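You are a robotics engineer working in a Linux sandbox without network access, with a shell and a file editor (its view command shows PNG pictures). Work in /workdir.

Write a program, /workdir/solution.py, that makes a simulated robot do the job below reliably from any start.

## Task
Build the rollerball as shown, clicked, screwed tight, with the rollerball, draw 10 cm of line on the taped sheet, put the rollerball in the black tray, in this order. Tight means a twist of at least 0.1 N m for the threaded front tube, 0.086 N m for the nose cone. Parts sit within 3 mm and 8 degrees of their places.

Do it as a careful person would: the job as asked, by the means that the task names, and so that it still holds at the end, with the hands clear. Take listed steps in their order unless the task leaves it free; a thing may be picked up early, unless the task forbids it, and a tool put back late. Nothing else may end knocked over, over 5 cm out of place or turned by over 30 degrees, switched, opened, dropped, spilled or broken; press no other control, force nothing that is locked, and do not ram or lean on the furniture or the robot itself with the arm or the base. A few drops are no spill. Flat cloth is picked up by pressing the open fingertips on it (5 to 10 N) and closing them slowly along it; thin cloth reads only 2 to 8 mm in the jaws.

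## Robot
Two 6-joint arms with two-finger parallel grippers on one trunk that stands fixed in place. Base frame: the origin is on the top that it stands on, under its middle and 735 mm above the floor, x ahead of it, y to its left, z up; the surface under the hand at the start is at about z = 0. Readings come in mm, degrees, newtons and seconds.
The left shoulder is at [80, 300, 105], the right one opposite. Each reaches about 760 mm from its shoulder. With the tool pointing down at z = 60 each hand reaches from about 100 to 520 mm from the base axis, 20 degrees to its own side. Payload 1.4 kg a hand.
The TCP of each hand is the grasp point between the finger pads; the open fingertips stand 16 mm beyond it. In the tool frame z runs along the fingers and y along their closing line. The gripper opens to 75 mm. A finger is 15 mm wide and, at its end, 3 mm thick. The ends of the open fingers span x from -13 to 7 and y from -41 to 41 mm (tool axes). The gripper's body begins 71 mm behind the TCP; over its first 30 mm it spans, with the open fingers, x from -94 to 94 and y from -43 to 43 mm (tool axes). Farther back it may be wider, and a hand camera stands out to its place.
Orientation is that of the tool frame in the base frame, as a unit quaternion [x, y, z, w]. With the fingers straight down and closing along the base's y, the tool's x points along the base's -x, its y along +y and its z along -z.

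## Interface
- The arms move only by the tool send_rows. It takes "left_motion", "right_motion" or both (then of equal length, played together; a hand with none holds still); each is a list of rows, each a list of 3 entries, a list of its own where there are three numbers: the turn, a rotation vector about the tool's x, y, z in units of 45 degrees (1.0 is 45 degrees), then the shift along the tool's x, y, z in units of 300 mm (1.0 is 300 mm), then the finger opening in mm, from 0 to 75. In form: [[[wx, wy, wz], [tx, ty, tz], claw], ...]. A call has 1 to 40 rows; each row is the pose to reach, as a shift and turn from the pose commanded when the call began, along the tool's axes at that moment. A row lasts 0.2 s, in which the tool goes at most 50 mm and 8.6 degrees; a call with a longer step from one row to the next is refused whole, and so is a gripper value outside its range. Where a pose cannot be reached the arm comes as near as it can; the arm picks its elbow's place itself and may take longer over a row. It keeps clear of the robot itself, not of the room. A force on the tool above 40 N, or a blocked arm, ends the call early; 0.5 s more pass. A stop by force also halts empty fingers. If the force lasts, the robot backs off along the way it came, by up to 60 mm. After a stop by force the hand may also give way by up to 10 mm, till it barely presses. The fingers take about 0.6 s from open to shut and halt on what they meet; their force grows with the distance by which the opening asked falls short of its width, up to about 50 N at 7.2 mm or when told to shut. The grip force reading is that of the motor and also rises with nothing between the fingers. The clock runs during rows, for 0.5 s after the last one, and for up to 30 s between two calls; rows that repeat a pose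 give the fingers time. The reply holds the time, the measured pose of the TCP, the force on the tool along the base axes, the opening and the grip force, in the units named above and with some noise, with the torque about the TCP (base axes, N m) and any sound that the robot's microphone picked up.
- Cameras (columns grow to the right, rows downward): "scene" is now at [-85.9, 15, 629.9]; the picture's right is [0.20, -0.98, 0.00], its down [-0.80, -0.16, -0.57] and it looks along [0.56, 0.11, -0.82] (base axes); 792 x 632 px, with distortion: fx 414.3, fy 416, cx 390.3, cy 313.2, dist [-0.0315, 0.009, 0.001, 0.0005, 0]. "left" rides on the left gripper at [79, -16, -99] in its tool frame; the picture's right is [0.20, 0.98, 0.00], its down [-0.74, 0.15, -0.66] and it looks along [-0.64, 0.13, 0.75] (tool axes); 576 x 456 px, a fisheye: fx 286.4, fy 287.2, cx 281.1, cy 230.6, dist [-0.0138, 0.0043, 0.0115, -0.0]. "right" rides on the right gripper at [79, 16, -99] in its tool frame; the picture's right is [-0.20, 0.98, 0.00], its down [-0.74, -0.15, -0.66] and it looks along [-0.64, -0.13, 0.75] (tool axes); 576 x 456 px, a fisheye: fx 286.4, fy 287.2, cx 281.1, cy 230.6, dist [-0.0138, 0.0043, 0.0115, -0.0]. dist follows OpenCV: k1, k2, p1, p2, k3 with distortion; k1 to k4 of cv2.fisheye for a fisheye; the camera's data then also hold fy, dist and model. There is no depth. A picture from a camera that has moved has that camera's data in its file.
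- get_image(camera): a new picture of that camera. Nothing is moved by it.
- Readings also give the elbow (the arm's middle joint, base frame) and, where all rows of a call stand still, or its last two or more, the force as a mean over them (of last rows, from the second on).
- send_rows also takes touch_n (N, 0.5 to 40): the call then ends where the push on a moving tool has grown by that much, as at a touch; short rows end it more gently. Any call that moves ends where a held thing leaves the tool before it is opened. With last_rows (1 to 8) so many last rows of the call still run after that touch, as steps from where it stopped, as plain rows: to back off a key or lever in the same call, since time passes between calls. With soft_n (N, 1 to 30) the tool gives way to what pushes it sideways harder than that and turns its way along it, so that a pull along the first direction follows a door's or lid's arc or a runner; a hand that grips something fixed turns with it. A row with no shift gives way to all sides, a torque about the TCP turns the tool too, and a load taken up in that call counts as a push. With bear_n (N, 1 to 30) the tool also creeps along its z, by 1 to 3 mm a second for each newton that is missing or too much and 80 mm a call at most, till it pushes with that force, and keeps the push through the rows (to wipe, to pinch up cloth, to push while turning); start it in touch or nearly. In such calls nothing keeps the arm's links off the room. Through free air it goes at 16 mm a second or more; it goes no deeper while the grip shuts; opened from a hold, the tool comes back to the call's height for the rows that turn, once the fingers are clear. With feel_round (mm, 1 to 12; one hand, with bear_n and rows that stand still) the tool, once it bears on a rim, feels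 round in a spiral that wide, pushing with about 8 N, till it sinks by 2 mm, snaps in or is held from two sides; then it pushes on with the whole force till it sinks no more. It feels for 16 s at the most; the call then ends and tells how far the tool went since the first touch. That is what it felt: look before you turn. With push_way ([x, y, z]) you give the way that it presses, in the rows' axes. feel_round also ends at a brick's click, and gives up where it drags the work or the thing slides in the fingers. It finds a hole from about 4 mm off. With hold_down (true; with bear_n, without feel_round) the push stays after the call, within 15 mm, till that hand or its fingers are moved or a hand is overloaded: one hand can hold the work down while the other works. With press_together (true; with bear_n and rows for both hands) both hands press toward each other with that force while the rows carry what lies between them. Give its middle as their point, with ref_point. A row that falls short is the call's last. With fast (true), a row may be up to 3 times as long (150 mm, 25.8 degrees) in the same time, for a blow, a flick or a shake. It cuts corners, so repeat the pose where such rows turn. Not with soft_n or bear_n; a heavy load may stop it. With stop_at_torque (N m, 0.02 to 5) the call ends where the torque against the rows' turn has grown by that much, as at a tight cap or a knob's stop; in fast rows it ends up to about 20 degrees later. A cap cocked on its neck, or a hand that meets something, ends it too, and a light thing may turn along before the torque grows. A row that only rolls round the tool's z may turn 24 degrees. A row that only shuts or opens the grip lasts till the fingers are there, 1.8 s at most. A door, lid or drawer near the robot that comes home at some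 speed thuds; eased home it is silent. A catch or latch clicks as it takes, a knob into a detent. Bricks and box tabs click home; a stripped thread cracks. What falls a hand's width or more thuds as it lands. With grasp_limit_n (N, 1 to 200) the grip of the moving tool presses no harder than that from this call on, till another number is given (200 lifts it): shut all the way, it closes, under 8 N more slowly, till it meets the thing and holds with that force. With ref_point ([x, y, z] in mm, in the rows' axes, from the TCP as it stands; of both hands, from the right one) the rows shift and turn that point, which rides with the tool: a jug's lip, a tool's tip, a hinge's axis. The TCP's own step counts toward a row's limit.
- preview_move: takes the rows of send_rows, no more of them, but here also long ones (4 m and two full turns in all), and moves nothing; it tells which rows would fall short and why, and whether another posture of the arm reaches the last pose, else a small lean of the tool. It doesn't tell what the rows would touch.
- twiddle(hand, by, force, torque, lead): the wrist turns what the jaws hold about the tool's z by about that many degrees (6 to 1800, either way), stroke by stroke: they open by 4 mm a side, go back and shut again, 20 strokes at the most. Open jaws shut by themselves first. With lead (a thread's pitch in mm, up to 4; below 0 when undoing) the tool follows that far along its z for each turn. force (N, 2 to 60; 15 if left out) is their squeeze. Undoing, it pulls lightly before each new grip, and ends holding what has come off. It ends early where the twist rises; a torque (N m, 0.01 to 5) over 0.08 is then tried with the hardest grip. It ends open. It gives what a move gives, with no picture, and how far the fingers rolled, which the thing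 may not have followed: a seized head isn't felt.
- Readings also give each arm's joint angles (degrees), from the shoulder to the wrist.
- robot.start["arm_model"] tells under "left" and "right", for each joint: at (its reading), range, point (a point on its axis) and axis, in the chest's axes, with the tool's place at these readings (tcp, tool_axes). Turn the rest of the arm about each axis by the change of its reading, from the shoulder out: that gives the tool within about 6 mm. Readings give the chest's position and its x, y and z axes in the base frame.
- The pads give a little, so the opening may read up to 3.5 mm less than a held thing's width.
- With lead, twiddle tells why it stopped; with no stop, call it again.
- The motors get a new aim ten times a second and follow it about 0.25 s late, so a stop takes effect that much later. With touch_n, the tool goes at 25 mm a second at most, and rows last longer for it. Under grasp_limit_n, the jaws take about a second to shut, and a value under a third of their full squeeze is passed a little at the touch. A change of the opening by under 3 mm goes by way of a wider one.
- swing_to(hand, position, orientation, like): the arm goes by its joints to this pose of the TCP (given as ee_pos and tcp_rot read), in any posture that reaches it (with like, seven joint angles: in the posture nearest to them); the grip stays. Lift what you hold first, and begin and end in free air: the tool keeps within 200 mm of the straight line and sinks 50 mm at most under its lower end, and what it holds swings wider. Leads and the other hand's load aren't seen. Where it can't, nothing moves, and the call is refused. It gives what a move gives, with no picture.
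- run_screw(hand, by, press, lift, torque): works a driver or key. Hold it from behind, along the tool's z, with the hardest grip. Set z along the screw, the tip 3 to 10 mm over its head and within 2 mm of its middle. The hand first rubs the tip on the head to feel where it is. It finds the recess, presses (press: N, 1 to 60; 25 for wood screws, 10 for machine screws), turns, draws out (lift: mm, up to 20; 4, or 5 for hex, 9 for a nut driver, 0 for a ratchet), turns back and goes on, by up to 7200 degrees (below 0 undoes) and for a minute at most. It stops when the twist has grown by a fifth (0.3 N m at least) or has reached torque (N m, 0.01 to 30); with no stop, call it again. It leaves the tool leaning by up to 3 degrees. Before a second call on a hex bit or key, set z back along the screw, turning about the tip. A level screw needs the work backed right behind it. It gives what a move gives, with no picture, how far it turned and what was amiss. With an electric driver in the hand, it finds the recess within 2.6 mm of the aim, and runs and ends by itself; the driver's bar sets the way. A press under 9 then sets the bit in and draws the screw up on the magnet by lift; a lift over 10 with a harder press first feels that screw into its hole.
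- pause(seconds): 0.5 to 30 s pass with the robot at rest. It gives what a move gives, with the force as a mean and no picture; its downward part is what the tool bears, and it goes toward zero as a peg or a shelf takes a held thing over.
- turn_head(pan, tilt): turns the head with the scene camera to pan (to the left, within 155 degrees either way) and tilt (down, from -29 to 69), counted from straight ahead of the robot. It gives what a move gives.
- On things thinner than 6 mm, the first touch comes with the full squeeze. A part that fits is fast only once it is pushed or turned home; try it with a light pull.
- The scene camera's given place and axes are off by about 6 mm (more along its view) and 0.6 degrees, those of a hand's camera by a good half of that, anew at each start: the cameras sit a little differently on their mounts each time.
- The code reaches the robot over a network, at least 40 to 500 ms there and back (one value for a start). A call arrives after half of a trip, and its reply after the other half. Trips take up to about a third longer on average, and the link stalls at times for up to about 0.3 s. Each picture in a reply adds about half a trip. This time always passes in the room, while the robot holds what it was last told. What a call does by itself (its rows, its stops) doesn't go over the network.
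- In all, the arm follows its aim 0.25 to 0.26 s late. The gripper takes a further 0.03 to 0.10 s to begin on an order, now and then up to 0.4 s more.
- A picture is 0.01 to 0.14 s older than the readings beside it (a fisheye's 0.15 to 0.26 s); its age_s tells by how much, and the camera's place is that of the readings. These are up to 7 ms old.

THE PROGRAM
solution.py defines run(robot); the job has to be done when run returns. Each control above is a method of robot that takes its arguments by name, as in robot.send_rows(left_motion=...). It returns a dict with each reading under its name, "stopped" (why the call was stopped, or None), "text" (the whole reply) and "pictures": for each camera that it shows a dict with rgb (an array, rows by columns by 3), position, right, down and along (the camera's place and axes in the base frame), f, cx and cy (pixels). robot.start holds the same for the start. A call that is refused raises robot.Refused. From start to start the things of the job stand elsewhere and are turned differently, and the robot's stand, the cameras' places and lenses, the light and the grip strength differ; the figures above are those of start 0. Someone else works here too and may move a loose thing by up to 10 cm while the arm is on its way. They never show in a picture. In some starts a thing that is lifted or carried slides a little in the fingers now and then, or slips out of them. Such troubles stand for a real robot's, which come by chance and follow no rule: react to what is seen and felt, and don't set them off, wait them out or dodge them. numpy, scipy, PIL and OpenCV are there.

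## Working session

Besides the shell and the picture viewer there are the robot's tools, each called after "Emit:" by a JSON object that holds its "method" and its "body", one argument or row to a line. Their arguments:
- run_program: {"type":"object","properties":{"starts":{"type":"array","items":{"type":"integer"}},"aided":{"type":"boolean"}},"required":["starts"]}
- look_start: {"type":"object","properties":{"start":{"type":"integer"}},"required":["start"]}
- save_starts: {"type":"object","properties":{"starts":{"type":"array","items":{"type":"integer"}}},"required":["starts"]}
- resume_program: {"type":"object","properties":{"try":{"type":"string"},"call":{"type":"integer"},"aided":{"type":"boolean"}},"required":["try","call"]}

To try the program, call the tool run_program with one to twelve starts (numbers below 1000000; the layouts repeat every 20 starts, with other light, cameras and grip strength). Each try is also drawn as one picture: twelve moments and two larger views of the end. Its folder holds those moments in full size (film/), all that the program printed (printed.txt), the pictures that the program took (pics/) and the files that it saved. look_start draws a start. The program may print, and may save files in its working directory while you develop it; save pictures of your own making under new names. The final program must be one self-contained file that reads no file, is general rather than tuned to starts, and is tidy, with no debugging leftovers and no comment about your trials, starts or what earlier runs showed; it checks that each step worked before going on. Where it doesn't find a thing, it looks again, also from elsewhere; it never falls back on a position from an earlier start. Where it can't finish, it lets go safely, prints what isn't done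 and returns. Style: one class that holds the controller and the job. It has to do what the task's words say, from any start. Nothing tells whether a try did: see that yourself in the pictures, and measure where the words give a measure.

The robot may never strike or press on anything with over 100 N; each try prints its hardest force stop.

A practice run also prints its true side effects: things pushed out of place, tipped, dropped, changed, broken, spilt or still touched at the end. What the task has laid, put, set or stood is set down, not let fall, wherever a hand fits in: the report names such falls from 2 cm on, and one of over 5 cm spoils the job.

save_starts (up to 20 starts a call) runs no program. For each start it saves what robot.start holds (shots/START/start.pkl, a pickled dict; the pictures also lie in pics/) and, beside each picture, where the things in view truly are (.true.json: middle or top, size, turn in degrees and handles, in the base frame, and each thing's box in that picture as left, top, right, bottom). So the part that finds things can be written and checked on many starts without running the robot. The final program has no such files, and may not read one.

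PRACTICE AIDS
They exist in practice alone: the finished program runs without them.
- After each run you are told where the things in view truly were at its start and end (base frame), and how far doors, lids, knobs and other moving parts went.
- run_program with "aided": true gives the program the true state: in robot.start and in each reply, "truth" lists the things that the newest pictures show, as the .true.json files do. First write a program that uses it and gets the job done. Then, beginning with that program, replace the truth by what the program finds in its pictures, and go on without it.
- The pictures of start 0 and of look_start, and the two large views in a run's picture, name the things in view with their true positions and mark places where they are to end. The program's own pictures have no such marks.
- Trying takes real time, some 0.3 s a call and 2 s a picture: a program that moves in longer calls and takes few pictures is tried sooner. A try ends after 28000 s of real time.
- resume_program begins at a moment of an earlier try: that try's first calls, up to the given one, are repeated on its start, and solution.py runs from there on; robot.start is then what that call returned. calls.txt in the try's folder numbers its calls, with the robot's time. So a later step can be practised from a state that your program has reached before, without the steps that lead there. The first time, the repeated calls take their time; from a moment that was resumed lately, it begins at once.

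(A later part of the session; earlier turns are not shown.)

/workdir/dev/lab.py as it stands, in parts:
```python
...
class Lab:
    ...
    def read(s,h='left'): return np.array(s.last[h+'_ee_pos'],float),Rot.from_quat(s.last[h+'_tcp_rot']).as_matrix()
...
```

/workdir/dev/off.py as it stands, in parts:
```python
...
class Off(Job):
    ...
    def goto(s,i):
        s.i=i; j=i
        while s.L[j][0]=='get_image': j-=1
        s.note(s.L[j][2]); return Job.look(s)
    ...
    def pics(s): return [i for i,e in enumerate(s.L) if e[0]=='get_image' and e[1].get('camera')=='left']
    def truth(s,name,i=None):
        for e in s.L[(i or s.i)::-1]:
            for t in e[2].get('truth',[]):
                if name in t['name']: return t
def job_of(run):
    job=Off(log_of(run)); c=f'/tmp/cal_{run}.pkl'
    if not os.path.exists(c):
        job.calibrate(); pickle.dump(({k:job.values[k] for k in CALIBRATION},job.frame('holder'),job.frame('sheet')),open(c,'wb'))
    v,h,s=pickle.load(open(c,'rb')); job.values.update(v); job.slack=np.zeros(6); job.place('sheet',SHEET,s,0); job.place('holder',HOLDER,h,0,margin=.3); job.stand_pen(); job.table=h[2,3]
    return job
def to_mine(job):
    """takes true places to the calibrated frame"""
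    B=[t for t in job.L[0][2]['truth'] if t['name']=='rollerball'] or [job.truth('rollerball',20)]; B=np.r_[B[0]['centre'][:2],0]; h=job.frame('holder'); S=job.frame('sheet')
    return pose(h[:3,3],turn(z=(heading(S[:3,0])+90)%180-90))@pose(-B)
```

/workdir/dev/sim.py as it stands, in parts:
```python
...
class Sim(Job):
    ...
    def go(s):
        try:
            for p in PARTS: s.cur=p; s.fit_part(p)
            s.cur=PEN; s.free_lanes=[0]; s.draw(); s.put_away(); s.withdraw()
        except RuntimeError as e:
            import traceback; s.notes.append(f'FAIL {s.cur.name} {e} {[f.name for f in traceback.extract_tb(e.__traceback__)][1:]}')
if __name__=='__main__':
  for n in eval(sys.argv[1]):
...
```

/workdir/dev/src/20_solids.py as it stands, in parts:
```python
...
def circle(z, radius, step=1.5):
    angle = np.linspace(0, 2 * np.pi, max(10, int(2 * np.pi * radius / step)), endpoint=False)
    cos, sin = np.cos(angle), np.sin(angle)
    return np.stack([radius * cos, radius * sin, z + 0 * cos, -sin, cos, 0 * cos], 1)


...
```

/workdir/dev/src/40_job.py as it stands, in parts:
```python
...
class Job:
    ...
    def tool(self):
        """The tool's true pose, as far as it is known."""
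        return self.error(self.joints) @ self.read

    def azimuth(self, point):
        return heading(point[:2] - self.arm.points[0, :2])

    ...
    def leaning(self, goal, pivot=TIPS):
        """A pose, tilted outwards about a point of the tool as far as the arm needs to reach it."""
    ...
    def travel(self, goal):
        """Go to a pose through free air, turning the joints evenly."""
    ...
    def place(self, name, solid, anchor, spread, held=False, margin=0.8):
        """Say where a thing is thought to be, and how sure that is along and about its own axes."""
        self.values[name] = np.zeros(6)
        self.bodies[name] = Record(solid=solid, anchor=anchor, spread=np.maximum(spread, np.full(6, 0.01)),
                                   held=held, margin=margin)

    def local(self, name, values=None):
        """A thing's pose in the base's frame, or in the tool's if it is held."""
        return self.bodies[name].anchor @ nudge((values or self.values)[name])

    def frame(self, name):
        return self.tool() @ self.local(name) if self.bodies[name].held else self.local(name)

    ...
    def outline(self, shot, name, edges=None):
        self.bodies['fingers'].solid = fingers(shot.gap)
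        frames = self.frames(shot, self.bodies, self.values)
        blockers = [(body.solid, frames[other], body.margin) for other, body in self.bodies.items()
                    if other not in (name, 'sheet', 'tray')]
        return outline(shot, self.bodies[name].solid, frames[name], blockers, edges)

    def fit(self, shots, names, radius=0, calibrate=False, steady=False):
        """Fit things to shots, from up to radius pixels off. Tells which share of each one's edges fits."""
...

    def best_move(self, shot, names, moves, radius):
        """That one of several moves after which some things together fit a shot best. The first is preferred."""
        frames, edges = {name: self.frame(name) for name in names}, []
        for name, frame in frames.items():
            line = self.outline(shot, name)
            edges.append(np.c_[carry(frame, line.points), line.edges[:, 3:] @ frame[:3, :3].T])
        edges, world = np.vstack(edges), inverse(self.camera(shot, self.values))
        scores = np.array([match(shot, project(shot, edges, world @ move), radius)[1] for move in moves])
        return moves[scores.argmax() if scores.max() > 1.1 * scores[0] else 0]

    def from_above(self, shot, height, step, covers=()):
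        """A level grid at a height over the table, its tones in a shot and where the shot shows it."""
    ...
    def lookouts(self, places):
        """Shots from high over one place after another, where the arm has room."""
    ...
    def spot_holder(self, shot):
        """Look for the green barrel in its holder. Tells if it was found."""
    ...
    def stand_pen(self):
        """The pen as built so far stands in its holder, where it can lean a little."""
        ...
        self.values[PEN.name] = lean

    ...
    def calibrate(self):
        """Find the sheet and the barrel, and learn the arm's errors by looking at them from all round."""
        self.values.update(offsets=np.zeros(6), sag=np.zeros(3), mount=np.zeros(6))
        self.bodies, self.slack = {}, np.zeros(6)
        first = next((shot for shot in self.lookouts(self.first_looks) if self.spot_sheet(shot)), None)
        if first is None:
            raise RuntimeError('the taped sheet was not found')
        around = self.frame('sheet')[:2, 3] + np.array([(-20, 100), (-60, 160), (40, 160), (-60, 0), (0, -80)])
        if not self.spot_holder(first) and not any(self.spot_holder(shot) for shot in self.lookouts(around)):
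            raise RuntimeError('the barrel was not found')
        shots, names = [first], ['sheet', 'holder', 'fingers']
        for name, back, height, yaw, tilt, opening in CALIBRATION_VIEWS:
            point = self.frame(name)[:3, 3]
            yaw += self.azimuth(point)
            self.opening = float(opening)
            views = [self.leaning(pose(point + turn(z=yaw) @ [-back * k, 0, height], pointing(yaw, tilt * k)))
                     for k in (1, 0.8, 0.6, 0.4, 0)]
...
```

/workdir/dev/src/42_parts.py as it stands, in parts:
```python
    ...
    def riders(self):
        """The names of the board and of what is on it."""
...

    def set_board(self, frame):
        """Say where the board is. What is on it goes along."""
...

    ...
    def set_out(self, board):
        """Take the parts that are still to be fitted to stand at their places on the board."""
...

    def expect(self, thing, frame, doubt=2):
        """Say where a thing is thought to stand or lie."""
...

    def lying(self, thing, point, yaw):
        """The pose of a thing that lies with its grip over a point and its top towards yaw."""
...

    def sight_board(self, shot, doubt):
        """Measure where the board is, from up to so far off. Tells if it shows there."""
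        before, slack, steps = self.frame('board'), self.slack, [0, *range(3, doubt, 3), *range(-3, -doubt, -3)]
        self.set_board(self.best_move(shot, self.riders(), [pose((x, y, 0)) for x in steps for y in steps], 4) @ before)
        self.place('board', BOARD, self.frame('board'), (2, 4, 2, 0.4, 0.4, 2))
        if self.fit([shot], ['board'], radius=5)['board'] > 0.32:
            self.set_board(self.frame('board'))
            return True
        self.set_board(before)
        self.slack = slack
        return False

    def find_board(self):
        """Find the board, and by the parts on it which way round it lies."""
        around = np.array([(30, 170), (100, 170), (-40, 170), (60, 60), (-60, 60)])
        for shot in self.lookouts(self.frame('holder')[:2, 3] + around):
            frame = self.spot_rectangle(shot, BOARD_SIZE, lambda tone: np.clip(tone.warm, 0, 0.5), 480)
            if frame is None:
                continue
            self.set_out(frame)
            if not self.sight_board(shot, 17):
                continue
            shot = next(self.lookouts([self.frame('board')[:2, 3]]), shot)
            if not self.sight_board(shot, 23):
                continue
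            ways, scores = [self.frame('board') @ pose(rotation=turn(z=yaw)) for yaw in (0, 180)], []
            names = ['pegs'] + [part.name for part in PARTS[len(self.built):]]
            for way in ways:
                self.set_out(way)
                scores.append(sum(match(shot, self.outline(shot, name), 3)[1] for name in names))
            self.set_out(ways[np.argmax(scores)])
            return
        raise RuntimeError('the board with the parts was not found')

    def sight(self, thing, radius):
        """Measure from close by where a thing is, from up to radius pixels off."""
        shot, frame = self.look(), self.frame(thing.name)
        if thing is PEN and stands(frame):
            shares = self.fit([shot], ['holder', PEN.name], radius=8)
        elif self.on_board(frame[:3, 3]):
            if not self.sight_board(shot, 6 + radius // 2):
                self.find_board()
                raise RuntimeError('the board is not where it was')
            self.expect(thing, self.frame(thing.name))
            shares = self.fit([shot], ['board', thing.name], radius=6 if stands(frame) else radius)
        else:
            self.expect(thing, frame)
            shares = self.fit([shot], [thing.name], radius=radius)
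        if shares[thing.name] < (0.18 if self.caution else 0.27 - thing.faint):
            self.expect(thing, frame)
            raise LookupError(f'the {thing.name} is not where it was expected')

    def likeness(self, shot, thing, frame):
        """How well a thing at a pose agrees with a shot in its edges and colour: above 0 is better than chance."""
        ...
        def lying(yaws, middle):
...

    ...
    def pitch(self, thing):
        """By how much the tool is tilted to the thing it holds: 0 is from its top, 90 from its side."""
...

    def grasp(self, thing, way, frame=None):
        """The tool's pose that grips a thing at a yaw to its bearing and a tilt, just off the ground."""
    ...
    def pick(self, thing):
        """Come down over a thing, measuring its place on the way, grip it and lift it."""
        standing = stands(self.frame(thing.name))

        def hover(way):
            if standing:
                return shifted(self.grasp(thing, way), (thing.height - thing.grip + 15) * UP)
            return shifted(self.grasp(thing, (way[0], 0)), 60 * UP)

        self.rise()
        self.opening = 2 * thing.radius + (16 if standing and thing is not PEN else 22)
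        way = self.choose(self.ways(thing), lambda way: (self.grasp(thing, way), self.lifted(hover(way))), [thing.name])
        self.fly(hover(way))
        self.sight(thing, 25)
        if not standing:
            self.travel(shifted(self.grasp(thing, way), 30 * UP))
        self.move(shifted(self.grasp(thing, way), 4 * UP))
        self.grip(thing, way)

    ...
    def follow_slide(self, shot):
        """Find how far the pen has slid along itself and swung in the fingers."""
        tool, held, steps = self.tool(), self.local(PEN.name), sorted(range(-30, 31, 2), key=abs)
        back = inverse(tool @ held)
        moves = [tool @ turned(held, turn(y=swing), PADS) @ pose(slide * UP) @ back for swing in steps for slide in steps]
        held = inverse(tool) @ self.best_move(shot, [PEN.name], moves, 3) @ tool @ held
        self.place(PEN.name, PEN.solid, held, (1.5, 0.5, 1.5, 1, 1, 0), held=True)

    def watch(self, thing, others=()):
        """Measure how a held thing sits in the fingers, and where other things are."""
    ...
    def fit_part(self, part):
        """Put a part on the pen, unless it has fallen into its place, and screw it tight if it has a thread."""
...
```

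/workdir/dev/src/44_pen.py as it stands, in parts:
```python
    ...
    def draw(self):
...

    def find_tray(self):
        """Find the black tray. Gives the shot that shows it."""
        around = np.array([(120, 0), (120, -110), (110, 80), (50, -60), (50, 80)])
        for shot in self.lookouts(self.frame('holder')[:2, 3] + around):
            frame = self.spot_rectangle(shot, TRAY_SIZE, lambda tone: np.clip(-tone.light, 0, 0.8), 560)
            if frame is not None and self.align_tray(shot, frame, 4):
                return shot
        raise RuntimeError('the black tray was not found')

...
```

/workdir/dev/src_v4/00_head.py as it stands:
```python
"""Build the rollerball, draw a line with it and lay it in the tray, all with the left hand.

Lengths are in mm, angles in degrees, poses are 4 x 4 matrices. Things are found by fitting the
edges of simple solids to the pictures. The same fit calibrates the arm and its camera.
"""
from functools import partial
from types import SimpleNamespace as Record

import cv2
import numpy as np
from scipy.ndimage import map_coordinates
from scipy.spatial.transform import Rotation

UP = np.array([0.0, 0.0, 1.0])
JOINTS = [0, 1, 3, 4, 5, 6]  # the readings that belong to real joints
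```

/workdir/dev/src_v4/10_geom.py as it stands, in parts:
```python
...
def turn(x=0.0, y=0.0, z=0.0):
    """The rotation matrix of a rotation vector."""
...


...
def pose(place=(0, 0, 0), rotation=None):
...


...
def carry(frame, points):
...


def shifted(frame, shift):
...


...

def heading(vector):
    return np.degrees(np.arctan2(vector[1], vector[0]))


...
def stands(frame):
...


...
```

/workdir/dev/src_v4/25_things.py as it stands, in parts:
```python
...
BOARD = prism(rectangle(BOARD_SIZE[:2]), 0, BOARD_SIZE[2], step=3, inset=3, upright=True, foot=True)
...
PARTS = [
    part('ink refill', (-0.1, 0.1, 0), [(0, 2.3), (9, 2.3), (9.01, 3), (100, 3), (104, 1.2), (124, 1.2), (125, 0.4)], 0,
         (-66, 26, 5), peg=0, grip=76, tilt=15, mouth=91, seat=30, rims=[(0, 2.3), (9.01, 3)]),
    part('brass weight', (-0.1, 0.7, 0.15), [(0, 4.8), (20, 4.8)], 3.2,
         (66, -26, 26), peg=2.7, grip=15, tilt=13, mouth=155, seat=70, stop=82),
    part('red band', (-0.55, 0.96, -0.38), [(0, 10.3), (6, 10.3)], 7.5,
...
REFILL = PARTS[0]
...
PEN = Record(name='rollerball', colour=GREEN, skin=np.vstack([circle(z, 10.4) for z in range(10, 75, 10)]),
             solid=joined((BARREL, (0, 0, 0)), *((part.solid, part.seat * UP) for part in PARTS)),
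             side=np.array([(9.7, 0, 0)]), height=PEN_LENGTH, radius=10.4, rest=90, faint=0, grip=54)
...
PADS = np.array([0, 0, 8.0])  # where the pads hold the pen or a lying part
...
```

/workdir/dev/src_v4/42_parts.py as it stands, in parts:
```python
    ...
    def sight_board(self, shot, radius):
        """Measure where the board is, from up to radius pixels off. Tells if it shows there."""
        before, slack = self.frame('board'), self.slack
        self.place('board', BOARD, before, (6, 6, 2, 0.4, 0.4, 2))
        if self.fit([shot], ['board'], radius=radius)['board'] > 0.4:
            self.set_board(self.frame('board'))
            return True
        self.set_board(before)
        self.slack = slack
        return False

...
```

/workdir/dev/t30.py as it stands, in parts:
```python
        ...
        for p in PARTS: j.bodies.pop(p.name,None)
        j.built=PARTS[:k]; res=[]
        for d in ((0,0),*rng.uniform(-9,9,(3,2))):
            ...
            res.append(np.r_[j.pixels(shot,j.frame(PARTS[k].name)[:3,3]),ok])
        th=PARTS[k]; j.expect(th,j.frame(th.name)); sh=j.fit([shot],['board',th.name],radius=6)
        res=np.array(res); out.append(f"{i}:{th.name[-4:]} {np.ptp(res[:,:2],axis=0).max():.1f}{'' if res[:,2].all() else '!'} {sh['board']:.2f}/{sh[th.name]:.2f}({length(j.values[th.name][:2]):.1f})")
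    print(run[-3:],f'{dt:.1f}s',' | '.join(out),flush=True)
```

```bash
cd /workdir/dev; cat > ed.py <<'E'
def sub(p,*pairs):
    s=open('/workdir/dev/src/'+p).read()
    for a,b in pairs:
        assert s.count(a)==1,(p,a,s.count(a)); s=s.replace(a,b)
    open('/workdir/dev/src/'+p,'w').write(s)
E
python3 - <<'E'
from ed import sub
sub('42_parts.py',
("""        before, slack, steps = self.frame('board'), self.slack, [0, *range(3, doubt, 3), *range(-3, -doubt, -3)]
        self.set_board(self.best_move(shot, self.riders(), [pose((x, y, 0)) for x in steps for y in steps], 4) @ before)
        self.place('board', BOARD, self.frame('board'), (2, 4, 2, 0.4, 0.4, 2))
        if self.fit([shot], ['board'], radius=5)['board'] > 0.32:
""","""        before, slack = self.frame('board'), self.slack
        for shifts, radius in ((product(around(doubt, 3), around(doubt, 3), [0]), 4),
                               (product(around(4, 1), around(2, 1), around(4, 2)), 1)):
            self.set_board(self.best_move(shot, self.riders(), list(map(pose, shifts)), radius) @ self.frame('board'))
        self.place('board', BOARD, self.frame('board'), (2, 2, 2, 0.4, 0.4, 2))
        if self.fit([shot], ['board'])['board'] > 0.32:
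"""),
("""        around = np.array([(30, 170), (100, 170), (-40, 170), (60, 60), (-60, 60)])
        for shot in self.lookouts(self.frame('holder')[:2, 3] + around):""","""        for shot in self.lookouts(self.frame('holder')[:2, 3] + [(30, 170), (100, 170), (-40, 170), (60, 60), (-60, 60)]):"""),
("""            shares = self.fit([shot], ['board', thing.name], radius=6 if stands(frame) else radius)
""","""            shares = self.fit([shot], [thing.name], radius=8 if stands(frame) else radius, steady=True)
"""),
("steps = self.tool(), self.local(PEN.name), sorted(range(-30, 31, 2), key=abs)","steps = self.tool(), self.local(PEN.name), around(30, 2)"),
)
sub('40_job.py',
("""        around = self.frame('sheet')[:2, 3] + np.array([(-20, 100), (-60, 160), (40, 160), (-60, 0), (0, -80)])
        if not self.spot_holder(first) and not any(self.spot_holder(shot) for shot in self.lookouts(around)):""",
"""        places = self.frame('sheet')[:2, 3] + [(-20, 100), (-60, 160), (40, 160), (-60, 0), (0, -80)]
        if not self.spot_holder(first) and not any(self.spot_holder(shot) for shot in self.lookouts(places)):"""),
("moves[scores.argmax() if scores.max() > 1.1 * scores[0] else 0]","moves[scores.argmax() if scores.max() > scores[0] + bias else 0]"),
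("def best_move(self, shot, names, moves, radius):","def best_move(self, shot, names, moves, radius, bias=0.0):"),
("fit a shot best. The first is preferred.","fit a shot best, with a bias to the first."),
)
sub('42_parts.py',("[PEN.name], moves, 3)","[PEN.name], moves, 3, bias=0.06)"))
sub('44_pen.py',
("""        around = np.array([(120, 0), (120, -110), (110, 80), (50, -60), (50, 80)])
        for shot in self.lookouts(self.frame('holder')[:2, 3] + around):""","""        for shot in self.lookouts(self.frame('holder')[:2, 3] + [(120, 0), (120, -110), (110, 80), (50, -60), (50, 80)]):"""))
sub('10_geom.py',("""def heading(vector):""","""def around(reach, step):
    \"\"\"Steps from nought out to a reach either way.\"\"\"
    return sorted(range(-(reach // step) * step, reach + 1, step), key=abs)


def heading(vector):"""))
sub('00_head.py',("from functools import partial\n","from functools import partial\nfrom itertools import product\n"))
s=open('t30.py').read()
s=s.replace("j.built=PARTS[:k]; res=[]","j.built=PARTS[:k]; res=[]; j.set_out(B); j.sight_board(shot,30); j.sight_board(shot,9); B=j.frame('board'); B=pose((*B[:2,3],j.table),turn(z=heading(B[:3,0])))")
s=s.replace("j.fit([shot],['board',th.name],radius=6)","j.fit([shot],[th.name],radius=8,steady=True)").replace("{sh['board']:.2f}/","z{j.frame('board')[2,3]-j.table:.0f} ")
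open('t30.py','w').write(s)
E
timeout 570 python3 t30.py 033_start413 033_start416 033_start414 033_start407 032_start319 033_start410
```

```text
413 0.4s 30:fill 0.0 z-2 0.51(0.4) | 32:fill 0.0 z-3 0.56(1.0) | 60:ight 0.3 z-4 0.85(0.5) | 62:ight 1.5 z-3 0.87(0.5) | 102:band 0.0 z-3 0.81(0.9) | 107:band 0.0 z-5 0.92(1.6) | 114:band 0.0 z-4 0.87(0.4) | 118:band 8.1 z-5 0.78(1.2) | 123:band 1.6 z-5 0.94(2.3) | 132:band 0.1 z-4 0.90(1.1) | 140:band 0.0 z-4 0.93(1.2)
416 0.3s 30:fill 0.0 z-4 0.74(0.9) | 32:fill 0.0 z-4 0.74(1.7) | 56:ight 0.1 z-2 0.83(0.5) | 58:ight 1.7 z-5 0.54(1.1) | 84:band 0.2 z-7 0.55(2.0) | 90:band 0.0 z-3 0.86(0.4) | 94:band 0.0 z-4 0.89(0.3) | 98:band 0.1 z-6 0.62(1.3) | 100:band 0.1 z-7 0.43(1.6) | 136:tube 0.0 z-3 0.70(0.7) | 138:tube 0.0 z-3 0.62(1.2) | 225:eeve 0.0 z-2 0.70(1.0) | 227:eeve 0.0 z-2 0.74(1.1) | 252:ring 0.8 z-4 0.68(2.1) | 254:ring 11.6 z-5 0.76(2.9) | 283:cone 0.1 z-3 0.14(1.1) | 288:cone 1.9 z-2 0.23(3.9) | 292:cone 0.0 z-3 0.08(3.8) | 307:cone 0.0 z-2 0.23(4.7) | 311:cone 0.0 z-3 0.06(4.0) | 315:cone 0.0 z-3 0.21(0.8) | 317:cone 0.0 z-2 0.23(4.4)
414 0.3s 30:fill 0.0 z-5 0.81(0.5) | 32:fill 0.0 z-5 0.75(0.6) | 55:ight 0.0 z-2 0.64(0.7) | 57:ight 0.0 z-2 0.61(0.8) | 82:band 0.2 z-5 0.70(0.6) | 84:band 0.7 z-7 0.59(1.0) | 117:tube 0.0 z-4 0.63(0.7) | 119:tube 0.0 z-3 0.58(1.2) | 198:eeve 0.0 z-3 0.70(1.2) | 200:eeve 0.0 z-3 0.73(1.2) | 222:ring 0.0 z-3 0.70(0.4) | 224:ring 0.1 z-3 0.57(0.6) | 251:cone 0.0 z-2 0.54(1.4) | 253:cone 0.2 z-2 0.19(1.0) | 258:cone 0.0 z-3 0.54(1.5) | 262:cone 0.0 z-4 0.74(0.9) | 266:cone 0.1 z-3 0.52(1.3) | 268:cone 0.0 z-2 0.31(1.5)
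407 0.3s 30:fill 0.2 z-4 0.32(2.0) | 32:fill 0.9 z-7 0.46(3.3) | 60:ight 0.2 z-3 0.65(0.6) | 62:ight 0.3 z-5 0.57(1.0) | 87:band 0.0 z-8 0.63(1.2) | 89:band 0.0 z-7 0.51(1.3) | 115:tube 0.0 z-5 0.70(0.1) | 117:tube 0.1 z-5 0.53(0.3) | 188:eeve 0.0 z-4 0.78(0.5) | 190:eeve 0.1 z-4 0.68(0.5) | 226:ring 2.3 z-6 0.76(0.5) | 228:ring 0.1 z-5 0.57(0.5) | 252:cone 0.3 z-5 0.52(0.7) | 254:cone 0.1 z-4 0.42(0.9)
319 0.3s 32:fill 0.1 z0 0.78(0.9) | 34:fill 0.4 z1 0.78(0.5) | 60:ight 0.0 z-2 0.65(0.4) | 62:ight 0.0 z-1 0.75(0.7) | 86:band 0.0 z1 0.82(0.4) | 95:band 0.0 z1 0.89(0.5) | 99:band 0.0 z1 0.90(0.2) | 103:band 0.0 z1 0.86(0.3) | 105:band 0.0 z2 0.78(0.3) | 139:tube 0.0 z-0 0.72(0.9) | 141:tube 1.8 z1 0.49(0.8) | 221:eeve 0.4 z-1 0.79(0.8) | 223:eeve 0.7 z0 0.62(0.2) | 251:ring 0.0 z1 0.88(0.3) | 253:ring 0.0 z1 0.81(0.2) | 287:cone 0.0 z-0 0.69(0.9) | 289:cone 0.0 z0 0.37(0.5)
410 0.3s 30:fill 0.0 z-1 0.67(0.8) | 32:fill 0.0 z-1 0.66(0.4) | 59:ight 0.0 z-3 0.68(0.5) | 61:ight 0.0 z-3 0.80(1.0) | 84:band 0.1 z-1 0.90(0.2) | 86:band 0.1 z-1 0.68(0.4) | 117:tube 0.0 z-1 0.72(0.7) | 119:tube 0.0 z-1 0.62(0.6) | 195:eeve 0.0 z-1 0.78(0.3) | 197:eeve 0.9 z-1 0.72(0.2) | 234:ring 0.0 z-1 0.86(0.2) | 236:ring 0.1 z-1 0.72(0.1) | 265:cone 0.1 z-2 0.58(1.0) | 267:cone 0.5 z-2 0.45(0.6)
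```

```bash
cd /workdir/dev; cat > t32.py <<'E'
from off import *
j=job_of('033_start404'); M=to_mine(j); P=j.pics(); b=j.truth('board',P[11]); B=pose((*carry(M,b['centre'])[:2],j.table),turn(z=b['yaw']+heading(M[:3,0]))); j.set_out(B); ims=[]
for i in P[11:14]:
    shot=j.goto(i); j.sight_board(shot,20); j.from_above(shot,0,3); f=j.frame('board')@pose(REFILL.place)
    lk=j.likeness(shot,REFILL,f); d=j.dbg; j.expect(REFILL,f); sh=j.fit([shot],[REFILL.name],radius=8,steady=True)
    print(i,j.tool()[:3,3],lk,d,sh)
    im=cv2.resize((255*(shot.image[...,::-1]/255)**.7).astype(np.uint8),None,fx=3,fy=3,interpolation=cv2.INTER_CUBIC); u=j.outline(shot,REFILL.name).pixels; c=np.int32(u.mean(0)*3)
    for p in u[::4]: cv2.circle(im,tuple(np.int32(p*3+1)),1,(0,255,255),-1)
    ims.append(np.pad(im,((300,300),(300,300),(0,0)))[c[1]+50:c[1]+550,c[0]+100:c[0]+500][::-1,::-1])
cv2.imwrite('../v/a.png',np.hstack(ims))
E
python3 t32.py
```

```text
27 [254.01 429.12 195.33] -0.017736020676573372 [0.38 0.19 1.71 1.  ] {'ink refill': np.float64(0.5980392156862745)}
32 [233.83 494.27 230.49] -0.06857020135924423 [0.27 0.2  1.29 1.  ] {'ink refill': np.float64(0.5124378109452736)}
36 [229.12 487.32 316.16] 0.027573957050371765 [0.37 0.22 1.12 0.99] {'ink refill': np.float64(0.4010152284263959)}
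```

View /workdir/v/a.png

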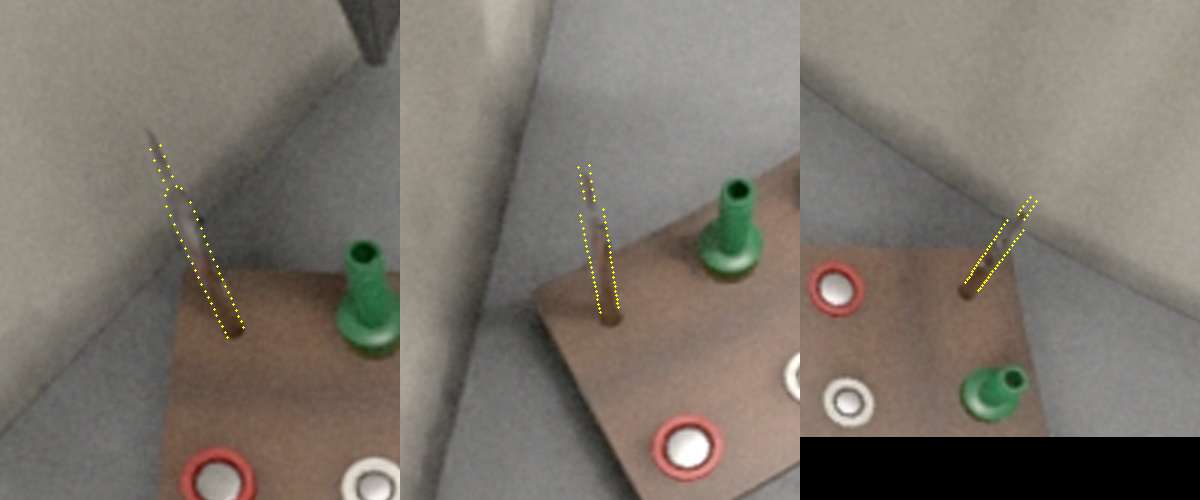

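```bash
cd /workdir/dev; python3 - <<'E'
from ed import sub
sub('25_things.py',("rims=[(0, 2.3), (9.01, 3)]),","rims=[(0, 2.3), (9.01, 3)], faint=0.1),"))
s=open('sim.py').read()
s=s.replace("s.cur=PEN; s.free_lanes=[0]; s.draw()","""s.cur=PEN; s.free_lanes=[0]
            if len(sys.argv)>2:
                pt=s.frame('sheet')[:3,3]+(10,-30,0); s.expect(PEN,s.lying(PEN,pt,s.azimuth(pt)+float(sys.argv[2]))); s.notes=[]
            s.draw(); s.notes.append(f'pitch{s.pitch(PEN):.0f}')""").replace("for p in PARTS: s.cur=p; s.fit_part(p)","""if len(sys.argv)>2: s.built=list(PARTS); [s.bodies.pop(p.name) for p in PARTS]; s.stand_pen()
            for p in PARTS[len(s.built):]: s.cur=p; s.fit_part(p)""")
open('sim.py','w').write(s)
E
(timeout 560 python3 sim.py "range(0,20,2)" > /tmp/s1.txt 2>&1 &) ; timeout 560 python3 sim.py "range(1,20,2)" 2>&1 | tail -12; sleep 5; cat /tmp/s1.txt
```

```text
1 boardlooks5 traylooks5 overboard1 fill.pick#25t30 band.pick#19t5 pitch120 {}
3 boardlooks5 traylooks5 overboard1 ight.pick#2t13 pitch120 {}
5 boardlooks5 traylooks5 overboard1 ight.pick#2t13 ring.pick#1t10 cone.pick#4t12 pitch120 {}
7 alib.calibrate#2 boardlooks4 traylooks5 overboard1 band.pick#34t0r-1 ball.pick#0t55r-3 pitch120 {('rball', 'pick'): -9}
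9 boardlooks5 traylooks5 overboard1 band.pick#3t10 tube.pick#2t12 ring.pick#5t10 cone.pick#4t12 pitch120 {}
11 boardlooks5 traylooks5 overboard1 fill.pick#13t22 band.pick#1t10 tube.pick#1t12 ring.pick#5t10 cone.pick#4t12 pitch120 {}
13 alib.calibrate#2 boardlooks4 traylooks5 overboard1 fill.pick#35t5 cone.pick#3t0 cone.put_on#4 ball.pick#0t55r-3 pitch120 {('rball', 'pick'): -9}
15 boardlooks5 traylooks5 overboard1 band.pick#11t5 pitch120 {}
17 boardlooks5 traylooks5 overboard1 pitch120 {}
19 boardlooks5 traylooks5 overboard1 ball.stroke#1t172 pitch120 {}
0 boardlooks5 traylooks5 overboard1 ight.pick#4t13 pitch120 {}
2 boardlooks5 traylooks5 overboard1 ight.pick#4t13 band.pick#15t5 cone.pick#3t12 pitch120 {}
4 boardlooks5 traylooks5 overboard1 fill.pick#63t40 band.pick#7t10 tube.pick#2t12 pitch120 {}
6 alib.calibrate#1 boardlooks5 traylooks5 overboard1 pitch120 {}
8 alib.calibrate#2 boardlooks4 traylooks5 overboard1 ball.pick#0t55r-3 pitch120 {('rball', 'pick'): -9}
10 boardlooks5 traylooks5 overboard1 ight.pick#1t13 pitch120 ball.put_away#0r-4 {}
12 alib.calibrate#2 boardlooks4 traylooks5 overboard1 fill.pick#48t40 fill.put_on#4 ball.pick#0t55r-3 pitch120 {('rball', 'pick'): -9}
14 boardlooks5 traylooks5 overboard1 pitch120 {}
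16 alib.calibrate#1 boardlooks5 traylooks5 overboard1 pitch120 {}
18 boardlooks5 traylooks5 overboard1 fill.pick#9t22 tube.pick#2t12 pitch120 {}
```

```bash
cd /workdir/dev; (for y in 180 130; do echo yaw $y; timeout 270 python3 sim.py "[0,4,7,16,19]" $y; done > /tmp/s1.txt 2>&1 &) ; for y in -140 0; do echo yaw $y; timeout 270 python3 sim.py "[0,4,7,16,19]" $y; done 2>&1 | tail -12; sleep 8; cat /tmp/s1.txt
```

```text
yaw -140
0 ball.pick#3t0 pitch-120 ball.put_away#1 {}
4 ball.pick#3t0 pitch-120 {}
7 ball.pick#3t0 pitch-120 ball.put_away#1r-3 {}
16 ball.pick#3t0 pitch-120 ball.put_away#1 {}
19 ball.pick#1t-30 ball.stroke#1t-172 pitch-120 {}
yaw 0
0 pitch120 {}
4 pitch120 {}
7 pitch120 {}
16 pitch120 {}
19 ball.stroke#1t172 pitch120 {}
yaw 180
0 ball.pick#3t0 pitch-120 ball.put_away#1 {}
4 ball.pick#3t0 pitch-120 {}
7 ball.pick#3t0 pitch-120 ball.put_away#1r-3 {}
16 ball.pick#3t0 pitch-120 ball.put_away#1 {}
19 ball.pick#1t-30 FAIL rollerball a place is out of reach ['draw', 'fetch', 'pick', 'travel'] {}
yaw 130
0 ball.pick#3t0 pitch-120 ball.put_away#1 {}
4 ball.pick#3t0 pitch-120 {}
7 ball.pick#3t0 pitch-120 ball.put_away#1r-3 {}
16 ball.pick#3t0 pitch-120 ball.put_away#1 {}
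```

```bash
cd /workdir/dev; python3 - <<'E'
from ed import sub
sub('42_parts.py',("self.travel(shifted(self.grasp(thing, way), 30 * UP))","self.travel(self.leaning(shifted(self.grasp(thing, way), 30 * UP)))"))
E
./mk.sh; timeout 200 python3 sim.py "[19]" 180; timeout 100 python3 t18.py 2>&1 | tail -5 | cut -c1-200
```

```text
19 ball.pick#1t-30 ball.stroke#1t-172 pitch-120 {('rball', 'pick', 'short'): 12}
```

```bash
cd /workdir/dev; cat > t33.py <<'E'
from off import *
for run,i,pitch in (('033_start419',431,120),('033_start419',448,120),('033_start409',380,55),('033_start409',430,-90)):
    j=job_of(run); j.bodies.pop(PEN.name)
    for dp,ds in ((0,0),(12,-9),(-16,14)):
        j.goto(i); j.i=i-1
        j.place(PEN.name,PEN.solid,pose(PADS,turn(y=180+pitch+dp))@pose(-(PEN.grip+ds)*UP),(2,.02,1.5,.3,2,0),held=True); j.watch(PEN)
E
timeout 300 python3 t33.py
```

```text
  held rball 0.73 0.52 [ 46.5  -0.  -16.4] 120.3 17.2
  held rball 0.73 0.52 [ 46.5  -0.  -16.4] 120.3 17.2
  held rball 0.73 0.52 [ 46.5  -0.  -16.4] 120.3 17.2
  held rball 0.77 0.67 [ 46.5   0.1 -16.3] 120.3 17.2
  held rball 0.77 0.67 [ 46.5   0.1 -16.2] 120.2 17.2
  held rball 0.77 0.67 [ 46.5   0.1 -16.3] 120.3 17.2
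  held rball 0.55 0.52 [43.   0.1 40.4] 55.3 18.4
  held rball 0.52 0.51 [42.1  0.3 41.7] 51.5 18.4
  held rball 0.51 0.51 [42.1  0.4 41.7] 51.5 18.4
  held rball 0.7 0.64 [-54.3   0.3   7.7] -90.4 17.2
  held rball 0.69 0.63 [-54.5   0.2   7. ] -90.9 17.2
  held rball 0.68 0.63 [-54.5   0.2   6.9] -91.0 17.2
```

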